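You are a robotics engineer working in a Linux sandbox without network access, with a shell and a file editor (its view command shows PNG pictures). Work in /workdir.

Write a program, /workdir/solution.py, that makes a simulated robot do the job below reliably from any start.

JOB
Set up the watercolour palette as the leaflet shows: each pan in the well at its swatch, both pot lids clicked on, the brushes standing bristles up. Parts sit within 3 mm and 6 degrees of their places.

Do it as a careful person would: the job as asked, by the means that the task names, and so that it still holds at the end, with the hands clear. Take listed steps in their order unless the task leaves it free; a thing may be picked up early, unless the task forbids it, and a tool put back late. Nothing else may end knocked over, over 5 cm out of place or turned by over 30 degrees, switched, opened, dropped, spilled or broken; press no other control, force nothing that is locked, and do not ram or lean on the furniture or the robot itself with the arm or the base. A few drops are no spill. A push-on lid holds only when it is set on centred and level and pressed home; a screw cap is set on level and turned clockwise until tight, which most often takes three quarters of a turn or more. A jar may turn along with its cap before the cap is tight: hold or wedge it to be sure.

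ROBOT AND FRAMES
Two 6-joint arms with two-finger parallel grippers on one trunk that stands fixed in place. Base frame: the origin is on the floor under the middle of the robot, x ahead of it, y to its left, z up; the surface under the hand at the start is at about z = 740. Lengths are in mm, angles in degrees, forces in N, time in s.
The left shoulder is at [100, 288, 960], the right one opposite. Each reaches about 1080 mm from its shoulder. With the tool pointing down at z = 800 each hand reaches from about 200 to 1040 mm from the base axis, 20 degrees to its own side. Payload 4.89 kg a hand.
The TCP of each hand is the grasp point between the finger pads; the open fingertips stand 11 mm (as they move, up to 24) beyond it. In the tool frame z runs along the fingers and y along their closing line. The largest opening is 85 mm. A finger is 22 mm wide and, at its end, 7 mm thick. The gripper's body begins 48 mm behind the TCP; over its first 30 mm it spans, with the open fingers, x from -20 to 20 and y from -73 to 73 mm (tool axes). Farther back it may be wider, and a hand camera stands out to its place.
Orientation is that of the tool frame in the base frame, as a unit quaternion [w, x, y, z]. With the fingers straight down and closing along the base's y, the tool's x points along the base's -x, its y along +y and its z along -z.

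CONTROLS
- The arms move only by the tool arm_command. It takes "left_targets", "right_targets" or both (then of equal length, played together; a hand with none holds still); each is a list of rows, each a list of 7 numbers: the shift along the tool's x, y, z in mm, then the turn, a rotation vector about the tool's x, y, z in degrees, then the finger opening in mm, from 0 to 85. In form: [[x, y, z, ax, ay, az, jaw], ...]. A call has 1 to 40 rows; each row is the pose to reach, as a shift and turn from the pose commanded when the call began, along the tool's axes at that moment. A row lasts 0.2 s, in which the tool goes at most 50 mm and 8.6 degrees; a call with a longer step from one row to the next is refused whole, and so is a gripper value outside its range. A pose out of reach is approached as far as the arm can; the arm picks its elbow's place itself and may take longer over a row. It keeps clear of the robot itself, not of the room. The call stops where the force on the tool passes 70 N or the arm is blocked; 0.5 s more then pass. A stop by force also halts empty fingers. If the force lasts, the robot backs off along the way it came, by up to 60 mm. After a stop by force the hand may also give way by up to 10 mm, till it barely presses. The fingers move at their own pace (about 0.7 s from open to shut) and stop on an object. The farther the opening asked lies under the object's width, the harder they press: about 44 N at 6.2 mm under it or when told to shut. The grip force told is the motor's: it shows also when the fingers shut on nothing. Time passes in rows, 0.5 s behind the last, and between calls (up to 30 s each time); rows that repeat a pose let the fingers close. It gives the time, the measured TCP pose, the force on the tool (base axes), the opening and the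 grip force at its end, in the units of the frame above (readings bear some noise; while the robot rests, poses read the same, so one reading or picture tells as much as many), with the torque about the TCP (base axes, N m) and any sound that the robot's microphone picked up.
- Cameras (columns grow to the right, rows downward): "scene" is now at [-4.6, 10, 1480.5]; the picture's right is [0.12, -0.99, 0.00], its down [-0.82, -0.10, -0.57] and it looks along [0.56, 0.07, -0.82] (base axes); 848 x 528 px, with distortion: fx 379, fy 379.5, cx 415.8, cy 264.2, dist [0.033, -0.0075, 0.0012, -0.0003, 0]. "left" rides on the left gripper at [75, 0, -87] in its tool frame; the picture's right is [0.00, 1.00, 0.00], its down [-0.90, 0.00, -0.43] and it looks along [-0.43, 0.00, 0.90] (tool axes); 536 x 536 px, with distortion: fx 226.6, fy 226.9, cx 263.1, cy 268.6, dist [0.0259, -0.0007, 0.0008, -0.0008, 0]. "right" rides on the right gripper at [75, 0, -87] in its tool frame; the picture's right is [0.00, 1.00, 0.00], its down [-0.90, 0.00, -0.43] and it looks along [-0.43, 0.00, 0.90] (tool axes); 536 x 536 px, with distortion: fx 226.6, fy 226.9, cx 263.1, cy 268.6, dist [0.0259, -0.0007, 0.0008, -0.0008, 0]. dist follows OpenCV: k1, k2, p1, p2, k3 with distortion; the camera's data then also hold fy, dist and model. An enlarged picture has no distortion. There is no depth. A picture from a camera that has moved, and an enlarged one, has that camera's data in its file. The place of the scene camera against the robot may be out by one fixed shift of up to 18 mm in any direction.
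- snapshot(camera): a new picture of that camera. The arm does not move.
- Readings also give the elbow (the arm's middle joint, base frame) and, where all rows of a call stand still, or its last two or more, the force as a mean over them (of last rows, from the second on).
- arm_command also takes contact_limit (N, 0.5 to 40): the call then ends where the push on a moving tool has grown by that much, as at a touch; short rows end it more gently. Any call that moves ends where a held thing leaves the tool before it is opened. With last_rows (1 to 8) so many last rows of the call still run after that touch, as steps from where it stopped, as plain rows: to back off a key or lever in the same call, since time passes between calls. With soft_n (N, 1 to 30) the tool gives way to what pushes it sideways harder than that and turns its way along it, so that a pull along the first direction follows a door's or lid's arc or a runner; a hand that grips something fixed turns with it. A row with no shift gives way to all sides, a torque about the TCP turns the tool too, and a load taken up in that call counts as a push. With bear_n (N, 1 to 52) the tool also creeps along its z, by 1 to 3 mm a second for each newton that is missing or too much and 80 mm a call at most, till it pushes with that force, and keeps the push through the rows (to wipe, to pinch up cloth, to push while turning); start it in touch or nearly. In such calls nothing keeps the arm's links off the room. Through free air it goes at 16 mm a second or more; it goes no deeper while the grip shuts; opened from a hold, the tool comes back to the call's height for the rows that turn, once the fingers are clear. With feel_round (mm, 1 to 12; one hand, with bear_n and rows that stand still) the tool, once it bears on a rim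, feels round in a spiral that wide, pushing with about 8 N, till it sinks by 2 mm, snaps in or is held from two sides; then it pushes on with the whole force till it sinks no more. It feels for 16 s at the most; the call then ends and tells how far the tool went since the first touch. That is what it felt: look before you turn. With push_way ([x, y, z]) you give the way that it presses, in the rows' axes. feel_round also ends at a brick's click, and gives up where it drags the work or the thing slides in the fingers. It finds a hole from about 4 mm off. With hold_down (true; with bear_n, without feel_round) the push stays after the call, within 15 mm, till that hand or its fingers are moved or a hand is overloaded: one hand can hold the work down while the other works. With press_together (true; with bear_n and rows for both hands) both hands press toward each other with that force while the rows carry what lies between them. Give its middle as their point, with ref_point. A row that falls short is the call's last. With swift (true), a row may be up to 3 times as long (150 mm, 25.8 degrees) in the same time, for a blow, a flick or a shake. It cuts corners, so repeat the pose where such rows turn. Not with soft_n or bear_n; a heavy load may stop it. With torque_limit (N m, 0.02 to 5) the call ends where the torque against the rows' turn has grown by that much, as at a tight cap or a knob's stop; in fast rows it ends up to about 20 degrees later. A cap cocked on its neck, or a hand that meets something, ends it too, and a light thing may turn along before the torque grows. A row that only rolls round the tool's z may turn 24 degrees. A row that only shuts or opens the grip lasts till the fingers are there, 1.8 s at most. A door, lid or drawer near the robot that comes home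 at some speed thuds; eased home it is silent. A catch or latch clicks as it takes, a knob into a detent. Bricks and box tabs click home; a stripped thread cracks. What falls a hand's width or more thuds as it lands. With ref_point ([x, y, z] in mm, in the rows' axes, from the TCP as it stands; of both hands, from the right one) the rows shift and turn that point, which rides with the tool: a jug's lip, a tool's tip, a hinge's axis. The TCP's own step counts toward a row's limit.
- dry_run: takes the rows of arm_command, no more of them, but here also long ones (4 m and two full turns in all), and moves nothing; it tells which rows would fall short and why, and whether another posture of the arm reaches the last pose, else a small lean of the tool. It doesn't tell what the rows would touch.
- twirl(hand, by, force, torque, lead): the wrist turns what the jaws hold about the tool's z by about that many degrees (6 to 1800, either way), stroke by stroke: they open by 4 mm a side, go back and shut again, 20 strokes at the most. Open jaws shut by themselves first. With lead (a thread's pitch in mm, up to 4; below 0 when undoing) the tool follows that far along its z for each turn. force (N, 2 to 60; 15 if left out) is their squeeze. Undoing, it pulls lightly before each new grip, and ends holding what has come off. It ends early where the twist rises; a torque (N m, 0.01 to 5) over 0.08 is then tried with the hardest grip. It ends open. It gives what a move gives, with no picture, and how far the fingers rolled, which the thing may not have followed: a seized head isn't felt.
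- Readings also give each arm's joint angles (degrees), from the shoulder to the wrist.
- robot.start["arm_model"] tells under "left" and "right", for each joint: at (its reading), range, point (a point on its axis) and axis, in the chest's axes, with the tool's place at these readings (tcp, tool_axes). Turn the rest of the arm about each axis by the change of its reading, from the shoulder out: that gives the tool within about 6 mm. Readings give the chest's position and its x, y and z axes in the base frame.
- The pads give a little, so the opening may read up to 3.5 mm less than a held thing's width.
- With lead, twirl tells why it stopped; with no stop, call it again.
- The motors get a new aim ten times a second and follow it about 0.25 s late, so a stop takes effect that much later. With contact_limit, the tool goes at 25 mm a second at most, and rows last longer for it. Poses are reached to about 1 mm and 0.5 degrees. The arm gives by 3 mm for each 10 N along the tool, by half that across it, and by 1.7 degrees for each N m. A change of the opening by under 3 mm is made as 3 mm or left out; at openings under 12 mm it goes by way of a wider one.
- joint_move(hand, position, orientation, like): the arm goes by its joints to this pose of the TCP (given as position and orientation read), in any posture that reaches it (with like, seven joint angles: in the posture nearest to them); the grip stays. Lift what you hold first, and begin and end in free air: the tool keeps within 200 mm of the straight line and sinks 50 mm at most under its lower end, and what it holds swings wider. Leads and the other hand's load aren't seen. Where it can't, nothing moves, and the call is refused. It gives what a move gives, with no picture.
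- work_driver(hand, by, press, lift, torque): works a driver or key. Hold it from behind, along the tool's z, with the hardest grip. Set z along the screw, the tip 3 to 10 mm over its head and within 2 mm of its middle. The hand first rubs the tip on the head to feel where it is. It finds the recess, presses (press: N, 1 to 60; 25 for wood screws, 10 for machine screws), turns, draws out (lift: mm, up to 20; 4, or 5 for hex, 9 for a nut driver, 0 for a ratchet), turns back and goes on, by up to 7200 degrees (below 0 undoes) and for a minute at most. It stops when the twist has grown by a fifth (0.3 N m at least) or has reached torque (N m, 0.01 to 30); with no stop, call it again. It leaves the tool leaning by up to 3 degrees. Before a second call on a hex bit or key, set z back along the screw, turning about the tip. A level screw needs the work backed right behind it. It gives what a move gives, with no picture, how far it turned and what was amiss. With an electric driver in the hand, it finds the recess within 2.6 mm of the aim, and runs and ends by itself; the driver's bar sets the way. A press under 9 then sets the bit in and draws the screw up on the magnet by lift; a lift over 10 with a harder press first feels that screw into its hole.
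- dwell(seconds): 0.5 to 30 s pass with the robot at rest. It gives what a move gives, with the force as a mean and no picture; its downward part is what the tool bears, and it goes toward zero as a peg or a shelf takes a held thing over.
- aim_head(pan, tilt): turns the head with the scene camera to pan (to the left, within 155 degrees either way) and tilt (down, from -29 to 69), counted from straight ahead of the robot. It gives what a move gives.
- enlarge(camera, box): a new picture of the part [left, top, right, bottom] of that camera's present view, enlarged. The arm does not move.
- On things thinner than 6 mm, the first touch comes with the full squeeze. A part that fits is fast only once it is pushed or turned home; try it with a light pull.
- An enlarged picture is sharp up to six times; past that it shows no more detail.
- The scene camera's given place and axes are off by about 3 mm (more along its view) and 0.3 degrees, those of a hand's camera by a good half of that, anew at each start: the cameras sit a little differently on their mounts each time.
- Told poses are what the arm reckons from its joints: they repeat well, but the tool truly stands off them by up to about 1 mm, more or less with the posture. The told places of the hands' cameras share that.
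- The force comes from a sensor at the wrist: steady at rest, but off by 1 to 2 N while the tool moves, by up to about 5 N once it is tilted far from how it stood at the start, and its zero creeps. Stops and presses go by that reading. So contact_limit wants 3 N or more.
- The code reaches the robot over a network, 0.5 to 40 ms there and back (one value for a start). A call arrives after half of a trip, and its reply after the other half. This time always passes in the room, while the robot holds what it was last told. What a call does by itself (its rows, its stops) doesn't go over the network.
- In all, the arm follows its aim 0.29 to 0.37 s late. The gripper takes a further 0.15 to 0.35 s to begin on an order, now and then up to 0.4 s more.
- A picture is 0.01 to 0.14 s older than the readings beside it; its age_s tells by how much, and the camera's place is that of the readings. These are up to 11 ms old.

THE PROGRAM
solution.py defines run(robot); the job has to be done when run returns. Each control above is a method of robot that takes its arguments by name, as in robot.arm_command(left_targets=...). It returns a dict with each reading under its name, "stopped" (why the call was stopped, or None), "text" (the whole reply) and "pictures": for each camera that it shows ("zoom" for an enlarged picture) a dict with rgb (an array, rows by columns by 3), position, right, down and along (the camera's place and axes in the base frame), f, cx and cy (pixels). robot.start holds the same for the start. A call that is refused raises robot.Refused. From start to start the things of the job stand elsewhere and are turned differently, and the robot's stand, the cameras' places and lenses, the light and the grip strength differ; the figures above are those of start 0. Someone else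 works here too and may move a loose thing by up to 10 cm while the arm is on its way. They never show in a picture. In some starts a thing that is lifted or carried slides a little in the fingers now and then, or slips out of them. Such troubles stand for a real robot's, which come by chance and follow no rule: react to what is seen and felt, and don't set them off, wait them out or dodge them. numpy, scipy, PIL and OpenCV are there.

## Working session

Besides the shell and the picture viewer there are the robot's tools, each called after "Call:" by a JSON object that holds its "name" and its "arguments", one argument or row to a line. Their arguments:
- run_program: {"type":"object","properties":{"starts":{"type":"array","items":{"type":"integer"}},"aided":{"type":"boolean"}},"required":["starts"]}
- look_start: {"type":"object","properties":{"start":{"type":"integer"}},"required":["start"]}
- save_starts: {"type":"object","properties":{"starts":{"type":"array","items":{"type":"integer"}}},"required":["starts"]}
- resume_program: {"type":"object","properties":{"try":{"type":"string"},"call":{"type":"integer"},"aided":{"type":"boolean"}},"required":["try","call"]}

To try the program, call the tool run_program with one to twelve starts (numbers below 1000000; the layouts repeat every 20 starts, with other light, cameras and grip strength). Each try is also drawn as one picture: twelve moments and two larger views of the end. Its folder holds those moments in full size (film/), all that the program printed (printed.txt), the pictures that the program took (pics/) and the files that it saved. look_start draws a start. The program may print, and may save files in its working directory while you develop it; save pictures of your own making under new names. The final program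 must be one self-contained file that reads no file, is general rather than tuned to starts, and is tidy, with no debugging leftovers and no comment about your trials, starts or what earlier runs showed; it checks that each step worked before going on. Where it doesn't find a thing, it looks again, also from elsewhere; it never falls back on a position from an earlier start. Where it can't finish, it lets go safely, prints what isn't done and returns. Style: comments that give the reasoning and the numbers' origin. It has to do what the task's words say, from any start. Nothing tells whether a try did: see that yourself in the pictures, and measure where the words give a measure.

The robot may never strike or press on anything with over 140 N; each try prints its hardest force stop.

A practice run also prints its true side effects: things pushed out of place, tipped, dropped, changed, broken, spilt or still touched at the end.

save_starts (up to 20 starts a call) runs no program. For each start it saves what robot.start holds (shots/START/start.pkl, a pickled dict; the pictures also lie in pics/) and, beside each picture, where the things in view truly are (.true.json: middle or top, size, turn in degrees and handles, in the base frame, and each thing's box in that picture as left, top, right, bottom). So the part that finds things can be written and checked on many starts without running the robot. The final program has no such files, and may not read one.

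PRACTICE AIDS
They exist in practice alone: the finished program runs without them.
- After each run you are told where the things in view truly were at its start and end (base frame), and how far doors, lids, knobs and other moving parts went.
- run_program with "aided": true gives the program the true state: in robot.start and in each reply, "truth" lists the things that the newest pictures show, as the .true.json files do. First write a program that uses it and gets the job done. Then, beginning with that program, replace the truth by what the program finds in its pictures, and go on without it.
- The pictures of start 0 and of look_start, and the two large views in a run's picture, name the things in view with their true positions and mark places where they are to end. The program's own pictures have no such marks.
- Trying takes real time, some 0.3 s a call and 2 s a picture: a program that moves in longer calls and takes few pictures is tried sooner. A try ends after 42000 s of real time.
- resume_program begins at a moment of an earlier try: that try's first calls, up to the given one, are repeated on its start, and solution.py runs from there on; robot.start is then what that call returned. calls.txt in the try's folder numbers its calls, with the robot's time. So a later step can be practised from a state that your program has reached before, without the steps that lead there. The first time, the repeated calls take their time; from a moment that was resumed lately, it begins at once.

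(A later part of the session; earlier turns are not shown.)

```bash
        self.carried = None
        arm.go(raised(arm.aim, min(headroom(part.kind, part.pose) + 30, self.CRUISE + 10 - arm.aim.at[2])), 12)

    def measure(self, arm, seat):
        """The part's pose in the palette's frame if it sits straight at its seat, else None."""
        kind, home = seat.kind, self.home(seat)
        view = arm.look(self.palette.out(home + kind.height / 2 * UP), 85)
        self.palette = self.palette_in(view, held=[(home, kind.radius, home[2] + kind.height)])
        fit = fit_part(view, kind, self.palette.carry(Frame(home)), 4,
                       (0.4, 0.1, 3) if kind is BRUSH else (5, 4, 5), kind is not LID)
        pose = self.palette.relative(fit.pose)
        log('  check', pose.at - home, np.round([pose.tilt, fit.support, fit.count], 2))  #DEV
        # Half of the job's 3 mm and two thirds of its 6 degrees; an unpressed lid stands 1.5 mm high.
        near = apart(pose.at, home) < 1.5 and abs(pose.at[2] - home[2]) < (3 if kind is LID else 2)
        return pose if fit.support > 0.45 and near and pose.tilt < 4 else None

    def press(self, arm, lid):
        """Press a lid home with shut fingertips; held by its wall it would slide through them."""
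        start, top = arm.aim, self.palette.out(lid.at + LID.height * UP)
        # Leaning fingertips meet it with their lower edge.
        edge = np.array([-11 * np.clip(arm.aim.axes[2, 0] / 0.08, -1, 1), 0, fingertip(0)])
        arm.set_jaw(0)
        arm.go(Frame(top + 5 * UP - arm.aim.axes @ edge, arm.aim.axes))
        arm.lower(10)
        def depth(tag): log('  ', tag, self.palette.into(arm.pose.out(edge)) - lid.at - LID.height * UP, arm.reply[arm.side + '_contact_force'], arm.reply.get('heard'))  #DEV
        depth('touch')  #DEV
        for force in (15, 27, 39, 50):      # push fits take up to 45 N
            arm.command([arm.aim] * 8, bear_n=force, push_way=(-UP @ arm.aim.axes).tolist())
            depth(force)  #DEV
            snapped = 'snap' in str(arm.reply.get('heard'))
            if snapped:
                break
        # The arm is sprung by the push, so it gets less far than it is told to.
        arm.command([raised(arm.aim, by) for by in (10, 20, 30, 40, 40)])
        arm.aim, arm.jaw = arm.pose, 2 * (LID.radius + self.TAKE)
        arm.go(start, 8)
        return snapped

    def inspect(self, seat):
        """Look at the seat from close by; gives the arm and what it measured."""
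        part = Part(seat, [Frame(self.palette.out(self.home(seat)))])
        move = self.plan(part, leans_for(seat.kind))
        if move is None:
            raise Trouble('no hand has room to look at it')
        self.approach(move)
        return move.arm, self.measure(move.arm, seat)

    def tend(self, seat):
        """Take the next step toward that seat's holding its part."""
        self.tried[seat].append(np.zeros((3, 3)))
        if seat in self.done:
            if self.inspect(seat)[1]:
                self.checked.add(seat)
            else:
                del self.done[seat]
            return
        part, pose = self.part_for(seat), None
        if part is None or apart(part.pose.at, self.palette.out(seat.place)) < 4:
            arm, pose = self.inspect(seat)
        if not pose:
            if part is None:
                raise Trouble('it was not found')
            move = self.reach(part)
            arm, self.tried[seat][-1] = move.arm, move.take.axes
            self.take(move)
            if move.goal.tilt > 60:
                self.set_down(move, move.leave, move.goal)
                self.let_go()
                return
            self.carry(move, move.leave, move.goal)
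            self.insert(move)
            self.let_go()
            pose = self.measure(arm, seat)
        if pose and seat in LIDS:
            if not self.press(arm, pose):
                raise Trouble('it did not click')
            pose = self.measure(arm, seat)
        if not pose:
            raise Trouble('it does not sit right')
        self.done[seat] = pose
        self.checked.add(seat)

    # ---- the whole job

    def recover(self):
        """Put back what is still held, and take the arms to rest."""
        move = self.carried
        if move:
            arm = move.arm
            arm.set_jaw(arm.jaw)    # gives empty fingers the time to show it
            if arm.gap > arm.jaw + 2.5 and np.linalg.norm(arm.aim.at - move.take.at) > 2:
                self.set_down(move, move.take, move.part.pose)
            self.let_go()
        for arm in self.arms:
            if self.leaflet:
                self.rest(arm)
            else:
                arm.go(arm.rest, 45)

    def next_seat(self):
        """The first seat that is open, or whose part no longer shows there."""
        for seat in DEV_SEATS:
            if seat in self.done:
                due = seat not in self.shown | self.checked and LID_OF.get(seat) not in self.done
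            else:
                due = seat not in LIDS or POT_OF[seat] in self.done
            if due and len(self.tried[seat]) < self.TRIES:
                return seat

    def run(self):
        for _ in range(len(SEATS) + 25):
            seat = None
            try:
                self.recover()
                if self.head is None:
                    self.align_head()
                seat = self.survey()
                if seat is None:
                    break
                log('==', seat.name, self.arms[0].reply['clock'], round(_time.time() - _T0))  #DEV
                self.tend(seat)
            except (Trouble, self.robot.Refused) as trouble:
                print('%s: %s' % (seat.name if seat else 'between parts', trouble))
                log('TROUBLE', trouble)  #DEV
        print('not done:', [seat.name for seat in SEATS if seat not in self.done])


def run(robot):
    Job(robot).run()
EOF
python - <<'EOF'
p='/workdir/src/e_job.py'; s=open(p).read()
s=s.replace('''def headroom(''','''def leans_for(kind):
    """The tool's leans against a part's axis, best first; a brush has to pass the gripper's body."""
    return (-25, -17, -33) if kind is BRUSH else (0, -9, 9, -17, 17, -25, 25, -33, 33)


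def headroom(''')
s=s.replace('''    def rest(self, arm):
        arm.travel(arm.rest, self.room(arm), self.CRUISE)
''','''    def rest(self, arm):
        if np.linalg.norm(arm.aim.at - arm.rest.at) > 5:
            arm.travel(arm.rest, self.room(arm), self.CRUISE)
''')
open(p,'w').write(s)
p='/workdir/src/b_view.py'; s=open(p).read()
s=s.replace("def __init__(self, picture, mount, tool=None, gap=None):","def __init__(self, picture, mount=None, arm=None):")
s=s.replace("self.frame = self.told.carry(mount)","self.frame = self.told.carry(mount) if mount else self.told")
s=s.replace("self.tool, self.gap = tool, gap","self.tool, self.gap = (arm.pose, arm.gap) if arm else (None, None)")
open(p,'w').write(s)
p='/workdir/src/d_arm.py'; s=open(p).read()
s=s.replace("View(robot.start['pictures'][side], Frame(np.zeros(3))).told","View(robot.start['pictures'][side]).told")
s=s.replace('''        mount = self.mount or Frame(np.zeros(3))
        whole = View(self.robot.start['pictures'][self.side], mount)
        whole.frame = self.pose.carry(self.lens).carry(mount)
''','''        whole = View(self.robot.start['pictures'][self.side])
        whole.frame = self.pose.carry(self.lens)
''')
s=s.replace("return View(picture['pictures']['zoom'], mount, self.pose, self.gap)","return View(picture['pictures']['zoom'], self.mount, self)")
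open(p,'w').write(s)
p='/workdir/dev/s7.py'; s=open(p).read()
s=s.split("if __name__")[0].replace("return find_table(vs[0]),Overview(vs[1],vs[2:])","tb=find_table(vs[0]); return tb,Overview(vs[1],vs[2:],tb)")
open(p,'w').write(s)
EOF
cat > dev/s5.py <<'EOF'
exec(open('/workdir/dev/t.py').read())
DEV_SEATS=SEATS
class Fake:
    def __init__(s,k):
        s.d=f'runs/007_start{k}/pics/'; s.start=pickle.load(open(f'shots/{k%20}/start.pkl','rb')); s.n=0
    def snapshot(s,camera): s.n=3; return {'pictures':{'scene':pic(s.d+'003_scene')}}
    def enlarge(s,camera,box): s.n+=1; return {'pictures':{'zoom':pic(s.d+f'{s.n:03d}_zoom')}}
for k in map(int,sys.argv[1:]):
    j=Job(Fake(k))
    for a in j.arms: a.pose=a.rest
    t0=time.time(); j.survey(); print('survey time',time.time()-t0)
    for seat in SEATS:
        part=j.part_for(seat); t0=time.time()
        print(seat.name,end=' ')
        if not j.choose(part): print('!!!!')
        j.parts.remove(part); j.done[seat]=Frame(np.array(seat.place))
    print(time.time()-t0)
EOF
python dev/s5.py 31 | cut -c1-170
```

```text
[[-170.0, 170.0], [-95.0, 112.0], [0.0, 0.0], [2.0, 164.0], [-66.0, 273.0], [-170.0, 170.0], [-175.0, 175.0]] [-16.87, -9.69, 0.0, 121.84, 112.18, 89.98, -16.89] [60.0, 420.0, 0.0]
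[[-170.0, 170.0], [-95.0, 112.0], [0.0, 0.0], [2.0, 164.0], [-66.0, 273.0], [-170.0, 170.0], [-175.0, 175.0]] [22.79, 15.37, 0.0, 87.13, 102.53, 89.88, 22.83] [60.0, -420.0, 0.0]
dict_keys(['stopped', 'text', 'clock', 'left_position', 'left_orientation', 'left_contact_force', 'left_moment', 'left_finger_gap', 'left_finger_force', 'left_joint angles', 'left_elbow', 'right_position', 'right_orientation', 'right_contact_force', 'right_moment', 'right_finger_gap', 'right_finger_force', 'right_joint angles', 'right_elbow', 'chest position', 'chest axes', 'head pan, tilt', 'pictures', 'arm_model'])
[[7.0, 55.3], [6.9, 47.3], [6.8, 50.9], [8.9, 50.1], [4.8, 55.2], [10.5, 51.0], [14.5, 47.9], [15.5, 50.9], [15.3, 53.4], [6.9, 49.2], [16.4, 52.9], [14.3, 47.3], [10.6, 53.1], [27.5, 39.0], [12.3, 48.5], [17.0, 53.1], [16.8, 55.7], [13.2, 51.1], [7.5, 54.5], [9.8, 51.1]]
survey palette [762.02 167.76 760.66] 95.01 0.99 leaflet [906.2  238.59 740.  ] 0.89 block [ 583.74 -115.27  767.  ] 0.78
brush cost red brush [758.47 299.96 744.  ] 0.6
brush cost blue brush [810.27 304.49 744.  ] 0.5107546665860565
cost [0.2  0.21 0.17 0.15 0.18 0.21 0.1  0.15 0.25 0.3  0.23 0.26 0.18 0.15 0.23 0.14 0.39]
brush cost red brush [ 608.85 -127.65  746.99] 0.6
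brush cost red brush [ 558.62 -102.9   747.  ] 0.19791132691583804
brush cost red brush [758.47 299.96 744.  ] 0.6
brush cost red brush [810.27 304.49 744.  ] 0.6
brush cost blue brush [ 608.85 -127.65  746.99] 0.11191738490653798
brush cost blue brush [ 558.62 -102.9   747.  ] 0.587985948032121
brush cost blue brush [758.47 299.96 744.  ] 0.5484515578956571
brush cost blue brush [810.27 304.49 744.  ] 0.5107546665860565
survey time 2.333996534347534
white pan plan left lean -9 yaw [ 36. -12.] cost 1.03 from [671. 443. 740.] 0 to [714.88  41.17 757.5 ]
silver pan plan left lean 0 yaw [-12. -60.] cost 0.91 from [557. 151. 740.] 0 to [710.69  88.98 757.5 ]
gold pan plan left lean 0 yaw [ 12. -60.] cost 0.89 from [526. 407. 740.] 0 to [706.51 136.8  757.5 ]
copper pan plan left lean 0 yaw [48. 72.] cost 1.16 from [781. 366. 740.] 0 to [702.32 184.62 757.5 ]
bronze pan plan left lean 0 yaw [-0.  0.] cost 0.76 from [627. 215. 740.] 0 to [768.68  45.88 757.5 ]
red pan plan left lean -17 yaw [60. 60.] cost 1.73 from [758. 475. 740.] 0 to [764.49  93.7  757.5 ]
pink pan plan left lean 0 yaw [ -0. -48.] cost 1.1 from [525. 242. 740.] 0 to [760.3  141.51 757.5 ]
purple pan plan left lean 0 yaw [ 24. -48.] cost 1.35 from [837. 372. 740.] 0 to [756.11 189.33 757.5 ]
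blue pan plan left lean 0 yaw [-24. -24.] cost 0.79 from [598.  79. 740.] 0 to [822.47  50.59 757.5 ]
teal pan plan left lean 0 yaw [ 12. -48.] cost 1.17 from [596. 346. 740.] 0 to [818.28  98.41 757.5 ]
green pan plan left lean -9 yaw [60. 60.] cost 1.34 from [595. 465. 740.] 0 to [814.09 146.22 757.5 ]
black pan plan left lean 0 yaw [ 12. -48.] cost 1.25 from [737. 419. 740.] 0 to [809.91 194.04 757.5 ]
dish plan left lean 0 yaw [-48. -36.] cost 1.03 from [792.72 -31.74 740.  ] 0 to [795.06 248.96 757.5 ]
inner pot plan left lean 0 yaw [-24. -60.] cost 0.99 from [723.98 -88.78 740.  ] 0 to [701.85 235.77 757.5 ]
outer pot plan right lean -17 yaw [-12.  60.] cost 1.92 from [ 909.3  -103.33  740.  ] 0 to [697.4  286.58 757.5 ]
inner lid plan left lean -9 yaw [-36. -36.] cost 2.33 from [ 789.95 -147.2   740.  ] 0 to [701.85 235.77 782.5 ]
outer lid plan left lean 0 yaw [-60. -60.] cost 1.9 from [ 683.82 -153.21  740.  ] 0 to [697.4  286.58 782.5 ]
red brush plan left lean -25 yaw [-36.  -0.] cost 0.76 from [ 558.62 -102.9   747.  ] 0 to [758.47 299.96 744.  ]
blue brush plan left lean -25 yaw [ -36. -120.] cost 1.18 from [ 608.85 -127.65  746.99] 0 to [810.27 304.49 744.  ]
0.25201845169067383
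```

```bash
cd /workdir && ls && ls src dev && wc -l src/*.py && cat src/a_head.py src/b_view.py
```

```text
__pycache__
dev
pics
runs
shots
solution.py
src
start0
v
dev:
build.sh
devhead.py
e1.py
e2.py
e3.py
e4.py
ls.py
m1.py
m2.py
m3.py
m4.py
m5.py
s1.py
s10.py
s2.py
s3.py
s4.py
s5.py
s6.py
s7.py
s8.py
s9.py
src_v1
t.py
t1.py
t2.py
t3.py
tr.sh
vlib.py
x1.py
x2.py
x3.py
xall.py
xlib.py

src:
a_head.py
b_view.py
c_find.py
d_arm.py
e_job.py
   74 src/a_head.py
  373 src/b_view.py
  317 src/c_find.py
  220 src/d_arm.py
  561 src/e_job.py
 1545 total
"""Set up the watercolour palette as its leaflet shows.

The scene camera finds the things; the hand cameras measure them.  A part is
placed by measuring it in the fingers and the palette in the same camera, so
that the camera's own errors cancel, and is then lowered until it is felt.
Lengths are in mm, angles in degrees and forces in N, in the base frame.
"""
from dataclasses import dataclass, field
from itertools import product

import cv2
import numpy as np
from scipy.ndimage import gaussian_filter1d, maximum_filter
from scipy.optimize import least_squares, linear_sum_assignment
from scipy.spatial.transform import Rotation

TABLE = 740.0
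UP = np.array([0.0, 0.0, 1.0])


# ---------------------------------------------------------------- the parts
# All sizes were measured in enlarged pictures, scaled by the palette's length.

@dataclass(frozen=True)
class Kind:
    """A round part; its frame lies in the middle of its foot, z up."""
    radius: float
    height: float
    inner: float        # radius of the second edge on its top
    chamfer: float      # how far the outer edge lies under the top
    bevel: float        # how far the wall ends over the foot
    grip: float         # height of the fingertips over its foot when held
    depth: float        # how far it sinks into its well, or over its pot


PAN = Kind(16.5, 12.0, 15.2, 0.0, 1.5, 5.5, 4.5)
DISH = Kind(22.0, 16.0, 19.5, 0.0, 1.5, 7.0, 4.5)
POT = Kind(18.0, 34.0, 16.4, 0.0, 1.5, 14.0, 4.5)
LID = Kind(20.5, 11.1, 19.5, 1.1, 0.0, 2.5, 9.0)
BRUSH = Kind(5.0, 130.0, 0.0, 0.0, 2.3, 57.0, 18.0)
HANDLE = [(3.8, 2.3), (4.3, 48.0), (5.0, 66.0), (4.4, 86.0)]    # radius and height, up to the ferrule


@dataclass(frozen=True)
class Seat:
    """Where a part's foot belongs, in the palette's frame."""
    name: str
    kind: Kind
    place: tuple


# The palette's frame lies in the middle of its top, x along its length.
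PALETTE = np.array([300.0, 172.0, 22.0])
PAINTS = 'white silver gold copper bronze red pink purple blue teal green black'.split()
PANS = [Seat(paint + ' pan', PAN, (-122.0 + 48 * (i % 4), 58.0 - 54 * (i // 4), -4.5))
        for i, paint in enumerate(PAINTS)]
DISHES = [Seat('dish', DISH, (78.0, -40.0, -4.5))]
POTS = [Seat('inner pot', POT, (73.0, 54.0, -4.5)), Seat('outer pot', POT, (124.0, 54.0, -4.5))]
LIDS = [Seat('inner lid', LID, (73.0, 54.0, 20.5)), Seat('outer lid', LID, (124.0, 54.0, 20.5))]
BRUSHES = [Seat('red brush', BRUSH, (132.0, -8.0, -18.0)),
           Seat('blue brush', BRUSH, (132.0, -60.0, -18.0))]
SEATS = PANS + DISHES + POTS + LIDS + BRUSHES      # in the leaflet's order
POT_OF, LID_OF = dict(zip(LIDS, POTS)), dict(zip(POTS, LIDS))
SWATCH = np.array([-12.0, -24.0])   # from a pan's well to its swatch
PLAY = 0.5          # a well's radius exceeds its part's by this
BLOCK = np.array([110.0, 50.0, 27.0])
BLOCK_FEET = [(-28.0, 0.0, -20.0), (28.0, 0.0, -20.0)]      # where the brushes stand in it
LEAFLET = np.array([420.0, 150.0, 260.0])   # width, set-back and height of its top edge

# Tones (see `tone`) less the table's, so that the light and the camera's cast drop out.
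WHITE = np.array([0.28, 0.25, 0.01])
BLACK = np.array([-0.85, 0.19, 0.0])
STEEL = np.array([-0.48, 0.17, 0.0])
BRIGHTER = np.array([1.0, 0.0, 0.0])


# ----------------------------------------------------------------- geometry

def unit(v):
    v = np.asarray(v, float)
    return v / np.maximum(np.linalg.norm(v, axis=-1, keepdims=True), 1e-9)


def turned(vector):
    """The rotation matrix of a rotation vector in degrees."""
    return Rotation.from_rotvec(vector, degrees=True).as_matrix()


def lifted(xy, z=0.0):
    xy = np.asarray(xy, float)[..., :2]
    return np.concatenate([xy, np.broadcast_to(z, xy.shape[:-1])[..., None]], -1)


def apart(a, b):
    """Distance seen from above."""
    return np.linalg.norm(np.asarray(a)[..., :2] - np.asarray(b)[..., :2], axis=-1)


def box_corners(low, high):
    return np.array([(x, y, z) for x in (low[0], high[0]) for y in (low[1], high[1])
                     for z in (low[2], high[2])], float)


def box_distance(points, low, high):
    """Distance to an upright box; below zero inside it."""
    over = np.maximum(low - points, points - high)
    return np.linalg.norm(np.maximum(over, 0), axis=-1) + np.minimum(over.max(-1), 0)


@dataclass
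class Frame:
    """A place and three axes (columns)."""
    at: np.ndarray
    axes: np.ndarray = field(default_factory=lambda: np.eye(3))

    @staticmethod
    def level(at, yaw):
        return Frame(np.array(at, float), turned([0, 0, yaw]))

    @staticmethod
    def tipped(at, toward, tilt):
        """With its z axis tipped toward that direction, so that its y axis stays level."""
        return Frame(np.array(at, float), turned([0, 0, toward]) @ turned([0, tilt, 0]))

    def out(self, points):
        return np.asarray(points, float) @ self.axes.T + self.at

    def into(self, points):
        return (np.asarray(points, float) - self.at) @ self.axes

    def carry(self, inner):
        return Frame(self.out(inner.at), self.axes @ inner.axes)

    def relative(self, other):
        return Frame(self.into(other.at), self.axes.T @ other.axes)

    def nudged(self, step):
        """Shifted by step[:3] and turned about its own place by step[3:]."""
        return Frame(self.at + step[:3], turned(step[3:]) @ self.axes)

    @property
    def yaw(self):
        return np.degrees(np.arctan2(self.axes[1, 0], self.axes[0, 0]))

    @property
    def toward(self):
        return np.degrees(np.arctan2(self.axes[1, 2], self.axes[0, 2]))

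    @property
    def tilt(self):
        return np.degrees(np.arccos(np.clip(self.axes[2, 2], -1, 1)))


def fingertip(gap):
    """How far the fingertips stand beyond the TCP (felt on a table top)."""
    return float(np.interp(gap, [0, 12, 33, 40, 48, 60, 85],
                           [23.8, 24.1, 23.0, 22.3, 21.2, 18.3, 10.7]))


def hand_boxes(gap):
    """The gripper as boxes (low, high) in the tool frame."""
    tip, half = fingertip(gap), gap / 2
    side = [((-11, half, tip - 38), (11, half + 7.5, tip)),             # pad
            ((-8, half + 7, tip - 45), (8, half + 14, tip - 7)),        # its backing
            ((-14, half + 2, tip - 62), (14, half + 24, tip - 38)),     # links
            ((-20, 0, -95), (20, 60 + 0.16 * gap, tip - 62))]           # knuckles
    boxes = [(np.array(low, float), np.array(high, float)) for low, high in side]
    boxes += [(np.array([low[0], -high[1], low[2]]), np.array([high[0], -low[1], high[2]]))
              for low, high in boxes]
    return boxes


# The camera with its bracket, and the case on the gripper's back.
BODY_BOXES = [(np.array([20.0, -20, -135]), np.array([102.0, 20, -76])),
              (np.array([-68.0, -30, -145]), np.array([20.0, 30, -85]))]


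# ----------------------------------------------------------------- pictures

class View:
    """A picture with its camera.  `mount` corrects the camera's told place."""

    def __init__(self, picture, mount=None, arm=None):
        u, _, vt = np.linalg.svd(np.array([picture[k] for k in ('right', 'down', 'along')]).T)
        self.told = Frame(np.array(picture['position'], float), u @ vt)
        self.frame = self.told.carry(mount) if mount else self.told
        self.focal = np.array([picture['f'], picture.get('fy', picture['f'])])
        self.middle = np.array([picture['cx'], picture['cy']])
        self.dist = picture.get('dist', [0.0] * 5)
        self.rgb = np.asarray(picture['rgb'], np.float32)
        self.size = np.array(self.rgb.shape[1::-1])
        self.tool, self.gap = (arm.pose, arm.gap) if arm else (None, None)

    def project(self, points):
        local = self.frame.into(points)
        depth = np.maximum(local[..., 2], 1e-3)
        x, y = np.clip(local[..., 0] / depth, -3, 3), np.clip(local[..., 1] / depth, -3, 3)
        k1, k2, p1, p2, k3 = self.dist
        r2 = np.minimum(x * x + y * y, 4.0)     # the lens model folds back beyond the picture
        swell = 1 + r2 * (k1 + r2 * (k2 + r2 * k3))
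        bent = np.stack([x * swell + 2 * p1 * x * y + p2 * (r2 + 2 * x * x),
                         y * swell + 2 * p2 * x * y + p1 * (r2 + 2 * y * y)], -1)
        return bent * self.focal + self.middle

    def scale(self, point):
        """Pixels to the millimetre at that point."""
        return self.focal[0] / max(self.frame.into(point)[2], 1.0)

    def inset(self, uv):
        """How many pixels these lie inside the picture."""
        return np.minimum(uv, self.size - 1 - uv).min(-1)

    def pixels(self, uv):
        grid = np.asarray(uv if uv.ndim == 3 else uv.reshape(-1, 1, 2), np.float32)
        values = cv2.remap(self.rgb, grid, None, cv2.INTER_LINEAR, borderMode=cv2.BORDER_REPLICATE)
        return values.reshape(uv.shape[:-1] + (3,))

    def colours(self, points):
        return self.pixels(self.project(points))

    def crosses(self, points, frame, low, high):
        """Whether the line of sight to each point meets that box of that frame."""
        eye = frame.into(self.frame.at)
        ray = frame.into(points) - eye
        ray = np.where(np.abs(ray) < 1e-6, 1e-6, ray)
        a, b = (low - eye) / ray, (high - eye) / ray
        enter, leave = np.minimum(a, b).max(-1), np.maximum(a, b).min(-1)
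        return (enter < leave) & (enter < 1) & (leave > 0)

    def shows(self, points):
        """Whether each point lies in the picture, and not behind the own gripper."""
        seen = self.inset(self.project(points)) > 2
        if self.tool is not None:
            for low, high in hand_boxes(self.gap):
                seen &= ~self.crosses(points, self.tool, low - 0.7, high + 0.7)
        return seen


class Grid:
    """A patch of the table; rows run along x, columns along y."""

    def __init__(self, low, high, step):
        self.low, self.step = np.array(low[:2], float), step
        axes = [np.arange(low[i], high[i], step) for i in (0, 1)]
        self.xy = np.stack(np.meshgrid(*axes, indexing='ij'), -1)

    def points(self, z):
        return lifted(self.xy, z)

    def place(self, cell):
        return self.low + np.asarray(cell, float) * self.step


def tone(rgb):
    """Log brightness, red over blue, and green over both: light only adds to these."""
    r, g, b = np.moveaxis(np.log(np.asarray(rgb, np.float32) + 12.0), -1, 0)
    return np.stack([(r + g + b) / 3, r - b, g - (r + b) / 2], -1)


# ------------------------------------------------- fitting outlines to edges
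# An outline is a pair of arrays: points on a thing's edges, and the edges' ways.

def joined(*outlines):
    return tuple(np.concatenate(arrays) for arrays in zip(*outlines))


def circle(centre, radius, z, count=48):
    angle = np.linspace(0, 2 * np.pi, count, endpoint=False)
    way = np.stack([np.cos(angle), np.sin(angle)], -1)
    return lifted(np.add(centre, radius * way), z), lifted(way[:, ::-1] * (-1, 1))


def line(start, end, count):
    start, end = np.array(start, float), np.array(end, float)
    share = (np.arange(count)[:, None] + 0.5) / count
    return start + share * (end - start), np.tile(unit(end - start), (count, 1))


def facing(radius, z, eye, count=48, side=1):
    """The arc of a circle about the z axis that faces the eye (side -1: the far arc)."""
    points, ways = circle((0, 0), radius, z, count)
    keep = side * (points[:, :2] @ eye[:2] - radius ** 2) > 0.15 * radius * np.hypot(*eye[:2])
    return points[keep], ways[keep]


def flanks(eye, foot, top, count):
    """Both silhouette lines of a cone about the z axis; foot and top are (radius, z)."""
    distance = np.hypot(*eye[:2])
    if distance < 1.5 * max(foot[0], top[0]):
        return np.zeros((0, 3)), np.zeros((0, 3))
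    lines = []
    for side in (1, -1):
        angle = np.arctan2(eye[1], eye[0]) + side * np.arccos(foot[0] / distance)
        way = np.array([np.cos(angle), np.sin(angle)])
        lines.append(line(lifted(foot[0] * way, foot[1]), lifted(top[0] * way, top[1]), count))
    return joined(*lines)


def part_outline(kind, sunk=False):
    """A part's edges as a function of the eye's place; a well hides its foot."""
    def handle(eye):
        profile = [(4.05, 26.0)] + HANDLE[1:] if sunk else HANDLE
        return joined(*[flanks(eye, a, b, int(b[1] - a[1]) // 2) for a, b in zip(profile, profile[1:])],
                      *[facing(*end, eye) for end in (HANDLE[-1:] if sunk else (HANDLE[0], HANDLE[-1]))])

    def outline(eye):
        edge = kind.height - kind.chamfer
        if not kind.chamfer:
            parts = [circle((0, 0), kind.radius, edge, 64), circle((0, 0), kind.inner, edge, 64)]
        elif eye[2] > np.hypot(*eye[:2]):
            parts = [circle((0, 0), kind.radius, edge, 64)]
        else:       # seen from under 45 degrees, the top hides the chamfer's far side
            parts = [facing(kind.inner, kind.height, eye, 64, -1), facing(kind.radius, edge, eye, 64)]
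        if not sunk:
            parts += [facing(kind.radius, kind.bevel, eye, 64),
                      flanks(eye, (kind.radius, kind.bevel + 1), (kind.radius, edge - 1), 5)]
        return joined(*parts)
    return handle if kind is BRUSH else outline


def top_outline(size, spacing):
    corners = np.array([(-1, -1, 0), (1, -1, 0), (1, 1, 0), (-1, 1, 0)]) * size / 2
    return joined(*[line(a, b, int(np.linalg.norm(b - a) / spacing))
                    for a, b in zip(corners, np.roll(corners, -1, 0))])


def swatch_frame(seat):
    return Frame.level(lifted(seat.place[:2] + SWATCH), 7)


def swatch_outline(seat):
    """A swatch is a stroke 15 by 7 mm with round ends, slanted by 7 degrees."""
    points, ways = circle((0, 0), 3.5, 0, 14)
    points[:, 0] += 4 * np.sign(points[:, 0])
    points, ways = joined((points, ways), line((-4, 3.5, 0), (4, 3.5, 0), 4),
                          line((-4, -3.5, 0), (4, -3.5, 0), 4))
    frame = swatch_frame(seat)
    return frame.out(points), ways @ frame.axes.T


def palette_outline(standing=()):
    """The palette's edges, less those behind the (place, radius, height) that stand on it."""
    points, ways = joined(top_outline(PALETTE, 3.0),
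                          *[circle(s.place[:2], s.kind.radius + PLAY, 0, 32) for s in PANS + DISHES + POTS],
                          *[circle(s.place[:2], 11.0, 0, 32) for s in BRUSHES],
                          *[swatch_outline(s) for s in PANS])

    def outline(eye):
        keep = np.ones(len(points), bool)
        for place, radius, height in standing:
            for z in np.arange(0, min(height, 0.9 * eye[2]) + 1, 3.0):
                keep &= apart(points + (eye - points) * z / eye[2], place) > radius + 2
        return points[keep], ways[keep]
    return outline


class Edges:
    """Colour steps across an outline, as the picture shows them about a guessed pose."""

    def __init__(self, view, outline, pose, reach):
        local, ways = outline(pose.into(view.frame.at))
        seen = view.shows(pose.out(local))
        points, ways = pose.out(local[seen]), ways[seen] @ pose.axes.T
        self.count = len(points)
        if self.count < 12:
            return
        uv = view.project(points)
        along = unit(view.project(points + 0.05 * ways) - uv)
        across = along[:, ::-1] * (1, -1)
        steps = np.arange(-np.ceil(reach) - 1.5, np.ceil(reach) + 1.6, 0.5)
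        rays = uv[:, None] + steps[:, None] * across[:, None]
        profile = sum(view.pixels(rays + k * along[:, None]) for k in (-1, 0, 1)) / 3
        self.strength = np.linalg.norm(profile[:, 3:] - profile[:, :-3], axis=-1)
        self.offsets = (steps[3:] + steps[:-3]) / 2
        # Pixels that each point moves across its edge, per mm and per degree of the pose.
        self.slopes = np.stack(
            [((view.project(pose.nudged(step).out(local[seen])) - uv) * across).sum(-1) / 0.01
             for step in 0.01 * np.eye(6)], -1)

    def best_of(self, steps, blur):
        """The pose step that lays the outline on most edges, strong or faint."""
        votes = self.strength / (self.strength + 25.0)
        votes = gaussian_filter1d(votes, 2 * blur, axis=1, mode='nearest')
        index = np.rint((steps @ self.slopes.T - self.offsets[0]) * 2).astype(int)
        index = np.clip(index, 0, len(self.offsets) - 1)
        return steps[votes[np.arange(self.count), index].sum(1).argmax()]

    def nearest(self, reach):
        """Offset and weight of the clearest edge near each point."""
        left, mid, right = self.strength[:, :-2], self.strength[:, 1:-1], self.strength[:, 2:]
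        offsets = self.offsets[1:-1]
        peak = (mid >= left) & (mid > right) & (np.abs(offsets) <= reach)
        merit = np.where(peak, np.sqrt(mid) * np.exp(-(offsets / reach) ** 2), 0)
        pick = np.arange(self.count), merit.argmax(1)
        a, b, c = left[pick], mid[pick], right[pick]
        fine = np.clip(0.25 * (a - c) / np.minimum(a - 2 * b + c, -1e-6), -0.25, 0.25)
        # Grain alone makes steps of up to about 7 grey levels.
        return offsets[pick[1]] + fine, (merit[pick] > 0) * np.clip((b - 7) / 14, 0, 1)


@dataclass
class Fit:
    pose: Frame
    support: float      # share of the visible outline that lies on an edge
    count: int          # visible outline points


def fit_outline(view, outline, guess, search, sigma, yaw_search=0.0):
    """Lay an outline on the picture's edges, within `search` mm of a guessed pose.

    sigma holds how far each of the pose's six numbers may be expected to be off.
    """
    scale = view.scale(guess.at)
    pose, sigma = guess, np.array(sigma, float)
    # Ever finer grids of level shifts and turns: a long step is only roughly right for circles.
    while search * scale > 3:
        pitch = max(search / 12, 1.0 / scale)
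        shifts = np.arange(-np.ceil(search / pitch), np.ceil(search / pitch) + 1) * pitch
        yaws = np.linspace(-yaw_search, yaw_search, 9) if yaw_search else [0.0]
        steps = np.array([(x, y, 0, 0, 0, a) for x in shifts for y in shifts for a in yaws])
        edges = Edges(view, outline, pose, 1.5 * (search + 2.5 * yaw_search) * scale + 3)
        if edges.count < 12:
            return Fit(guess, 0.0, edges.count)
        pose = pose.nudged(edges.best_of(steps, max(0.8, 0.6 * pitch * scale)))
        search, yaw_search = search / 2.5, yaw_search / 2.5
    for reach in (3.5, 3.0, 2.5, 2.0, 1.5, 1.5):
        edges = Edges(view, outline, pose, reach)
        if edges.count < 12:
            return Fit(guess, 0.0, edges.count)
        offset, weight = edges.nearest(reach)
        so_far = np.r_[pose.at - guess.at,
                       Rotation.from_matrix(pose.axes @ guess.axes.T).as_rotvec(degrees=True)]
        step = np.zeros(6)
        for _ in range(4):      # least squares in which far edges lose their weight
            miss = offset - edges.slopes @ step
            trust = weight / (1 + (miss / (0.3 * reach)) ** 2) ** 2
            normal = edges.slopes.T @ (trust[:, None] * edges.slopes) + np.diag(sigma ** -2)
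            step = np.linalg.solve(normal, edges.slopes.T @ (trust * offset) - so_far / sigma ** 2)
        pose = pose.nudged(step)
    on_edge = np.abs(offset - edges.slopes @ step) < max(0.7, 0.2 * scale)
    return Fit(pose, float(np.mean(on_edge * np.minimum(2 * weight, 1))), edges.count)


def fit_part(view, kind, guess, search, doubt, sunk=False):
    """doubt: how far the guess may be off sideways, in height and in tilt."""
    sigma = np.r_[np.repeat(doubt, (2, 1, 2)), 5]
    return fit_outline(view, part_outline(kind, sunk), guess, search, sigma, 4.0 * (guess.tilt > 60))
```

```bash
cd /workdir && cat src/c_find.py
```

```text
# ------------------------------------------------- finding things from afar

class Overview:
    """Enlarged pictures from one place, read as one picture."""

    def __init__(self, whole, tiles, table):
        self.whole, self.views, self.eye = whole, tiles, whole.frame.at
        points = Grid(table.low, table.high, 20.0).points(TABLE)
        self.ground = commonest(tone(whole.colours(points[whole.shows(points)])))   # the table's tone

    def best(self, point):
        return max(self.views, key=lambda view: view.inset(view.project(point)))

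    def colours(self, points):
        """Each from the picture that has the point farthest from its border."""
        places = [view.project(points) for view in self.views]
        choice = np.argmax([view.inset(uv) for view, uv in zip(self.views, places)], 0)
        return np.choose(choice[..., None], [view.pixels(uv) for view, uv in zip(self.views, places)])

    def shade(self, points):
        """The tones at these points, less the table's."""
        return tone(self.colours(points)) - self.ground

    def at_height(self, point, z):
        """The point at height z on the same line of sight."""
        return self.eye + (point - self.eye) * (z - self.eye[2]) / (point[..., 2:] - self.eye[2])


def ramp(value, none, full):
    """0 at `none`, 1 at `full`, straight between."""
    return np.clip((value - none) / (full - none), 0, 1)


def unlike(a, b):
    """Distance between tones; brightness counts less, as shadows and glare change it."""
    return np.linalg.norm((a - b) * (0.7, 1.0, 1.3), axis=-1)


def unlike_handle(shade, paint):
    """The same for a glossy handle; red differs from wood mostly in its lack of green."""
    return np.linalg.norm((shade - paint) * (0, 0.6, 1.6), axis=-1)


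def same_hue(shade, other):
    off = shade - other
    return (np.linalg.norm(off[..., 1:], axis=-1) < 0.11) & (np.abs(off[..., 0]) < 0.45)


def commonest(shades):
    """The middle tone of the commonest colour."""
    common = shades[(unlike(shades[:, None], shades) < 0.06).sum(1).argmax()]
    return np.median(shades[same_hue(shades, common)], 0)


@dataclass
class Table:
    low: np.ndarray     # near right corner
    high: np.ndarray    # far left corner


def find_table(view):
    """The largest patch of the colour that is commonest within the arms' reach."""
    grid = Grid((100, -650), (1350, 950), 4.0)
    shade = tone(view.colours(grid.points(TABLE)))
    near = shade[(np.abs(grid.xy - (650, 150)) < (350, 400)).all(-1)][::37]
    alike = same_hue(shade, commonest(near)).astype(np.uint8)
    alike = cv2.morphologyEx(alike, cv2.MORPH_OPEN, np.ones((5, 5)))
    _, labels, stats, _ = cv2.connectedComponentsWithStats(alike, connectivity=4)
    top = labels == 1 + stats[1:, cv2.CC_STAT_AREA].argmax()
    return Table(*np.percentile(grid.xy[top], [0.2, 99.8], axis=0))


def match_shape(grid, evidence, z, reach, inside, around, yaws):
    """Where the evidence is high `inside` a shape and low `around` it: pose and contrast."""
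    span = np.arange(-(reach // grid.step), reach // grid.step + 1) * grid.step
    window = lifted(np.stack(np.meshgrid(span, span, indexing='ij'), -1))
    best = None, -np.inf
    for yaw in yaws:
        local = np.abs(Frame.level((0, 0, 0), yaw).into(window))[..., :2]
        plus = (local < inside).all(-1)
        minus = (local < around).all(-1) & ~plus
        kernel = plus / plus.sum() - minus / minus.sum()
        score = cv2.filter2D(evidence.astype(np.float32), -1, kernel, borderType=cv2.BORDER_REPLICATE)
        cell = np.unravel_index(score.argmax(), score.shape)
        if score[cell] > best[1]:
            best = Frame.level(lifted(grid.place(cell), z), yaw), score[cell]
    return best


def woodness(shade):
    """Both woods are redder than the table by 0.6 to 0.9, paper only by 0.3."""
    return ramp(shade[..., 1], 0.35, 0.55) * ramp(np.abs(shade[..., 2] - 0.07), 0.3, 0.2)


def hidden(view, points, frame, size, margin=0.0):
    """Whether the points lie in or behind a box that hangs under that frame."""
    high = size * (0.5, 0.5, 0) + margin
    return view.crosses(points, frame, -high - size * UP, high)


def find_palette(overview, table, standing):
    grid = Grid(table.low, table.high, 4.0)
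    top = TABLE + PALETTE[2]
    wood = woodness(overview.shade(grid.points(top)))
    rough, _ = match_shape(grid, wood, top, 200, PALETTE[:2] / 2, PALETTE[:2] / 2 + 16,
                           range(0, 180, 4))
    # Only the wells and swatches tell which way round it lies.
    fits = [fit_outline(overview.whole, palette_outline(standing), rough.nudged(np.r_[0, 0, 0, 0, 0, turn]),
                        20, (9, 9, 9, 0.2, 0.2, 3), 4) for turn in (0, 180)]
    return max(fits, key=lambda fit: fit.support)


def leaflet_outline(_):
    """The card's frame lies in the middle of its foot, x pointing away from the robot."""
    half, rise = LEAFLET[0] / 2, np.array([LEAFLET[1], 0, LEAFLET[2]]) / 4
    corners = np.array([(0, -half, 0), (0, half, 0)])
    return joined(line(*corners, 60), *[line(corner, corner + rise, 12) for corner in corners])


def leaflet_face(leaflet):
    """The printed face as a box that hangs under a frame."""
    _, back, height = LEAFLET
    slope = Frame(np.array([back, 0, height]) / 2, turned([0, -np.degrees(np.arctan2(height, back)), 0]))
    return leaflet.carry(slope), np.array([np.hypot(back, height), LEAFLET[0], 3.0])


def find_leaflet(overview, table, palette):
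    grid = Grid(table.low, table.high, 4.0)
    points = grid.points(TABLE)
    card = ramp(np.linalg.norm(overview.shade(points)[..., 1:], axis=-1), 0.1, 0.2)
    card[hidden(overview.whole, points, palette, PALETTE, 5)] = 0
    # A strip along its foot is card, with bare table in front and at both ends.
    half = np.array([24, LEAFLET[0] / 2])
    strip, _ = match_shape(grid, card, TABLE, 240, half, half + 16, range(-39, 40, 3))
    rough = Frame(strip.out([-half[0], 0, 0]), strip.axes)
    return fit_outline(overview.whole, leaflet_outline, rough, 20, (9, 9, 0.1, 0.1, 0.1, 3), 3)


def find_block(overview, table, screens):
    grid = Grid(table.low, table.high, 3.0)
    points = grid.points(TABLE + BLOCK[2])
    wood = woodness(overview.shade(points))
    for frame, size in screens:
        wood[hidden(overview.whole, lifted(overview.at_height(points, TABLE), TABLE), frame, size, 3)] = 0
    rough, _ = match_shape(grid, wood, points[0, 0, 2], 90, BLOCK[:2] / 2, BLOCK[:2] / 2 + 24,
                           range(0, 180, 5))
    return fit_outline(overview.best(rough.at), block_outline, rough, 20, (9, 9, 0.1, 0.1, 0.1, 9), 10)


def block_outline(eye):
    """Its top, and the foot of the sides that face the eye."""
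    points, ways = top_outline(BLOCK, 3.0)
    outward = np.cross(ways, UP)
    seen = ((eye - points) * outward).sum(-1) > 0
    return joined((points, ways), (points[seen] - BLOCK * UP, ways[seen]))


def read_paints(overview, palette):
    """The tones, against the table's, of the pans' swatches and the rings round the brush holes."""
    marks = {seat: swatch_frame(seat).out(line((-4, 0, 0), (4, 0, 0), 9)[0]) for seat in PANS}
    marks.update({seat: circle(seat.place[:2], 8.7, 0)[0] for seat in BRUSHES})
    return {seat: np.median(overview.shade(palette.out(points)), 0) for seat, points in marks.items()}


def ring_votes(rgb, radii):
    """For each radius, how much of a circle about each cell lies on edges that follow it."""
    shade = cv2.GaussianBlur(tone(rgb), (0, 0), 0.8)
    slope = np.gradient(shade, axis=0) + 1j * np.gradient(shade, axis=1)
    # Squaring doubles the angle, so that an edge counts the same from light to dark or back.
    edges = (slope ** 2).sum(-1) / ((np.abs(slope) ** 2).sum(-1) + 0.02 ** 2)
    offset = np.arange(-26, 27)[:, None] + 1j * np.arange(-26, 27)
    for radius in radii:
        ring = np.exp(-((np.abs(offset) - radius) / 0.9) ** 2)
        kernel = ring / ring.sum() * np.exp(2j * np.angle(offset))
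        yield sum(cv2.filter2D(part(edges).astype(np.float32), -1, part(kernel))
                  for part in (np.real, np.imag))


class Circles:
    """How well the top of each kind of round part would fit, all over the table."""
    LEVEL = TABLE + PAN.height

    def __init__(self, overview, table):
        self.overview, self.grid = overview, Grid(table.low - 25, table.high + 25, 1.0)
        kinds, eye = (PAN, DISH, POT, LID), overview.eye[2]
        radii = [(k.radius + k.inner) / 2 * (eye - self.LEVEL) / (eye - TABLE - k.height) for k in kinds]
        self.votes = dict(zip(kinds, ring_votes(overview.colours(self.grid.points(self.LEVEL)), radii)))

    def peaks(self):
        """Points whose lines of sight pass through the middle of a circle."""
        best = np.max(list(self.votes.values()), 0)
        cells = np.argwhere((best == maximum_filter(best, 25)) & (best > 0.45))
        return lifted(self.grid.place(cells), self.LEVEL)

    def near(self, point, kind):
        """The best circle within 3 mm of that line of sight: its place at that height, and its vote."""
        cell = np.rint(self.overview.at_height(point, self.LEVEL)[:2] - self.grid.low).astype(int)
        i, j = np.clip(cell - 3, 0, np.array(self.grid.xy.shape[:2]) - 7)
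        patch = self.votes[kind][i:i + 7, j:j + 7]
        cell = np.add(np.unravel_index(patch.argmax(), patch.shape), (i, j))
        return self.overview.at_height(lifted(self.grid.place(cell), self.LEVEL), point[2]), patch.max()


@dataclass(eq=False)
class Part:
    seat: Seat          # where it belongs
    poses: list         # where its foot may be, the likeliest first

    @property
    def kind(self):
        return self.seat.kind

    @property
    def pose(self):
        return self.poses[0]


class Scene:
    """The parts as one overview shows them.  `known` holds those that are found already."""
    # A part costs 0.1 to 0.4 (see `rate`), wells and chance edges 0.6 and more.
    LIMIT = 0.55

    def __init__(self, overview, table, palette, paints, screen):
        self.overview, self.table, self.palette = overview, table, palette
        self.paints, self.screen = paints, screen
        self.circles = Circles(overview, table)

    def looks(self, seat):
        """The tones on rings of that part's top, by their radius."""
        if seat.kind is PAN:    # its thin white rim takes on some of the paint's tone
            paint = self.paints[seat]
            return {4: paint, 8: paint, 12: paint, 15.9: 0.75 * WHITE + 0.25 * paint}
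        return {DISH: {6: WHITE - 0.15 * BRIGHTER, 12: WHITE - 0.15 * BRIGHTER, 20.7: WHITE},
                POT: {6: STEEL, 12: STEEL, 17.2: STEEL + 0.3 * BRIGHTER},
                LID: {6: BLACK, 12: BLACK, 17.5: BLACK}}[seat.kind]

    def rate(self, seat, point):
        """The place near that point that is most like the part's top, and how unlike it that is."""
        top, vote = self.circles.near(point, seat.kind)
        looks = self.looks(seat)
        rings = np.array([circle(top[:2], radius, top[2], 24)[0] for radius in looks])
        off = self.overview.shade(rings) - np.array(list(looks.values()))[:, None]
        off[..., 0] -= 0.6 * np.median(off[..., 0])     # shadow on all of it counts little
        return top, np.median(unlike(off, 0), 1).mean() + 1 - vote

    def stands(self, seat, foot):
        """Whether that brush stands there; it has the colour of the ring round its seat."""
        # The handle's foot may be hidden behind the other brush, and it may lean a little.
        across = unit(np.cross(UP, foot - self.overview.eye))
        handle = foot + np.arange(36, 84, 2)[:, None, None] * UP + np.arange(-3, 4)[:, None] * across
        log('brush cost', seat.name, foot, np.minimum(unlike_handle(self.overview.shade(handle), self.paints[seat]).min(1), 0.6).mean())  #DEV
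        return np.minimum(unlike_handle(self.overview.shade(handle), self.paints[seat]).min(1), 0.6).mean() < 0.3

    def shows(self, seat):
        """Whether the seat holds its part."""
        def cost(other):
            return self.rate(other, self.palette.out(other.place) + other.kind.height * UP)[1]

        if seat.kind is BRUSH:
            return self.stands(seat, self.palette.out(seat.place))
        # A lid and its pot show at nearly the same place, and the lid hides the pot.
        rivals = [cost(POT_OF[seat])] if seat in LIDS else []
        return cost(seat) < min([self.LIMIT] + rivals) or (seat in POTS and self.shows(LID_OF[seat]))

    def taken(self, points, known):
        """Whether these points lie in line with the leaflet or with the top of a known part."""
        taken = hidden(self.overview.whole, self.overview.at_height(points, TABLE + 6), *self.screen)
        for part in known:
            top = part.pose.out(part.kind.height * UP)
            taken |= apart(self.overview.at_height(points, top[2]), top) < part.kind.radius - 3
        return taken

    def resting_poses(self, kind, top):
        """One picture gives only the line of sight: where on it could the part rest?"""
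        def foot(z):
            return self.overview.at_height(top, z + kind.height) - kind.height * UP

        def outside(point):
            return box_distance(self.palette.into(point)[:2], -PALETTE[:2] / 2, PALETTE[:2] / 2)

        places = [self.palette.out(seat.place) for seat in SEATS
                  if seat.kind is kind or (seat.kind.radius > kind.radius and seat not in LIDS)]
        feet = [foot(place[2]) for place in places if apart(foot(place[2]), place) < 4]
        if outside(foot(TABLE)) > kind.radius - 6:
            feet.append(foot(TABLE))
        if outside(foot(self.palette.at[2])) < 0:   # on the wood, or on seated pans
            feet += [foot(self.palette.at[2]), foot(self.palette.at[2] + PAN.height - PAN.depth)]
        feet.append(foot(TABLE + PALETTE[2] / 2))   # leaning on something
        return [Frame(place) for place in feet]

    def round_parts(self, seats, known):
        """The parts for these seats that show a circle; a pan's seat is the swatch of its colour."""
        spots = self.circles.peaks()
        spots = spots[~self.taken(spots, known)]
        cost, tops = np.full((len(seats), len(spots) + len(seats)), self.LIMIT), {}
        for (i, seat), (j, spot) in product(enumerate(seats), enumerate(spots)):
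            tops[i, j], cost[i, j] = self.rate(seat, self.overview.at_height(spot, TABLE + seat.kind.height))
        log('cost', cost[linear_sum_assignment(cost)])  #DEV
        return [Part(seats[i], self.resting_poses(seats[i].kind, tops[i, j]))
                for i, j in zip(*linear_sum_assignment(cost)) if j < len(spots)]

    def upright_parts(self, seats, known, holes):
        """The parts for these seats that stand straight, brushes in one of those holes."""
        found = [Part(seat, [self.palette.carry(Frame(np.array(seat.place)))])
                 for seat in seats if self.shows(seat)]
        seats = [seat for seat in seats if all(part.seat is not seat for part in found)]
        found += self.round_parts([seat for seat in seats if seat.kind is not BRUSH], known + found)
        for seat in seats:
            if seat.kind is BRUSH:
                found += [Part(seat, [Frame(foot)]) for foot in holes if self.stands(seat, foot)][:1]
        return found

    def stray_part(self, seat, known):
        """A part that has fallen over or leans shows no circle, but still its colour."""
        return None
```

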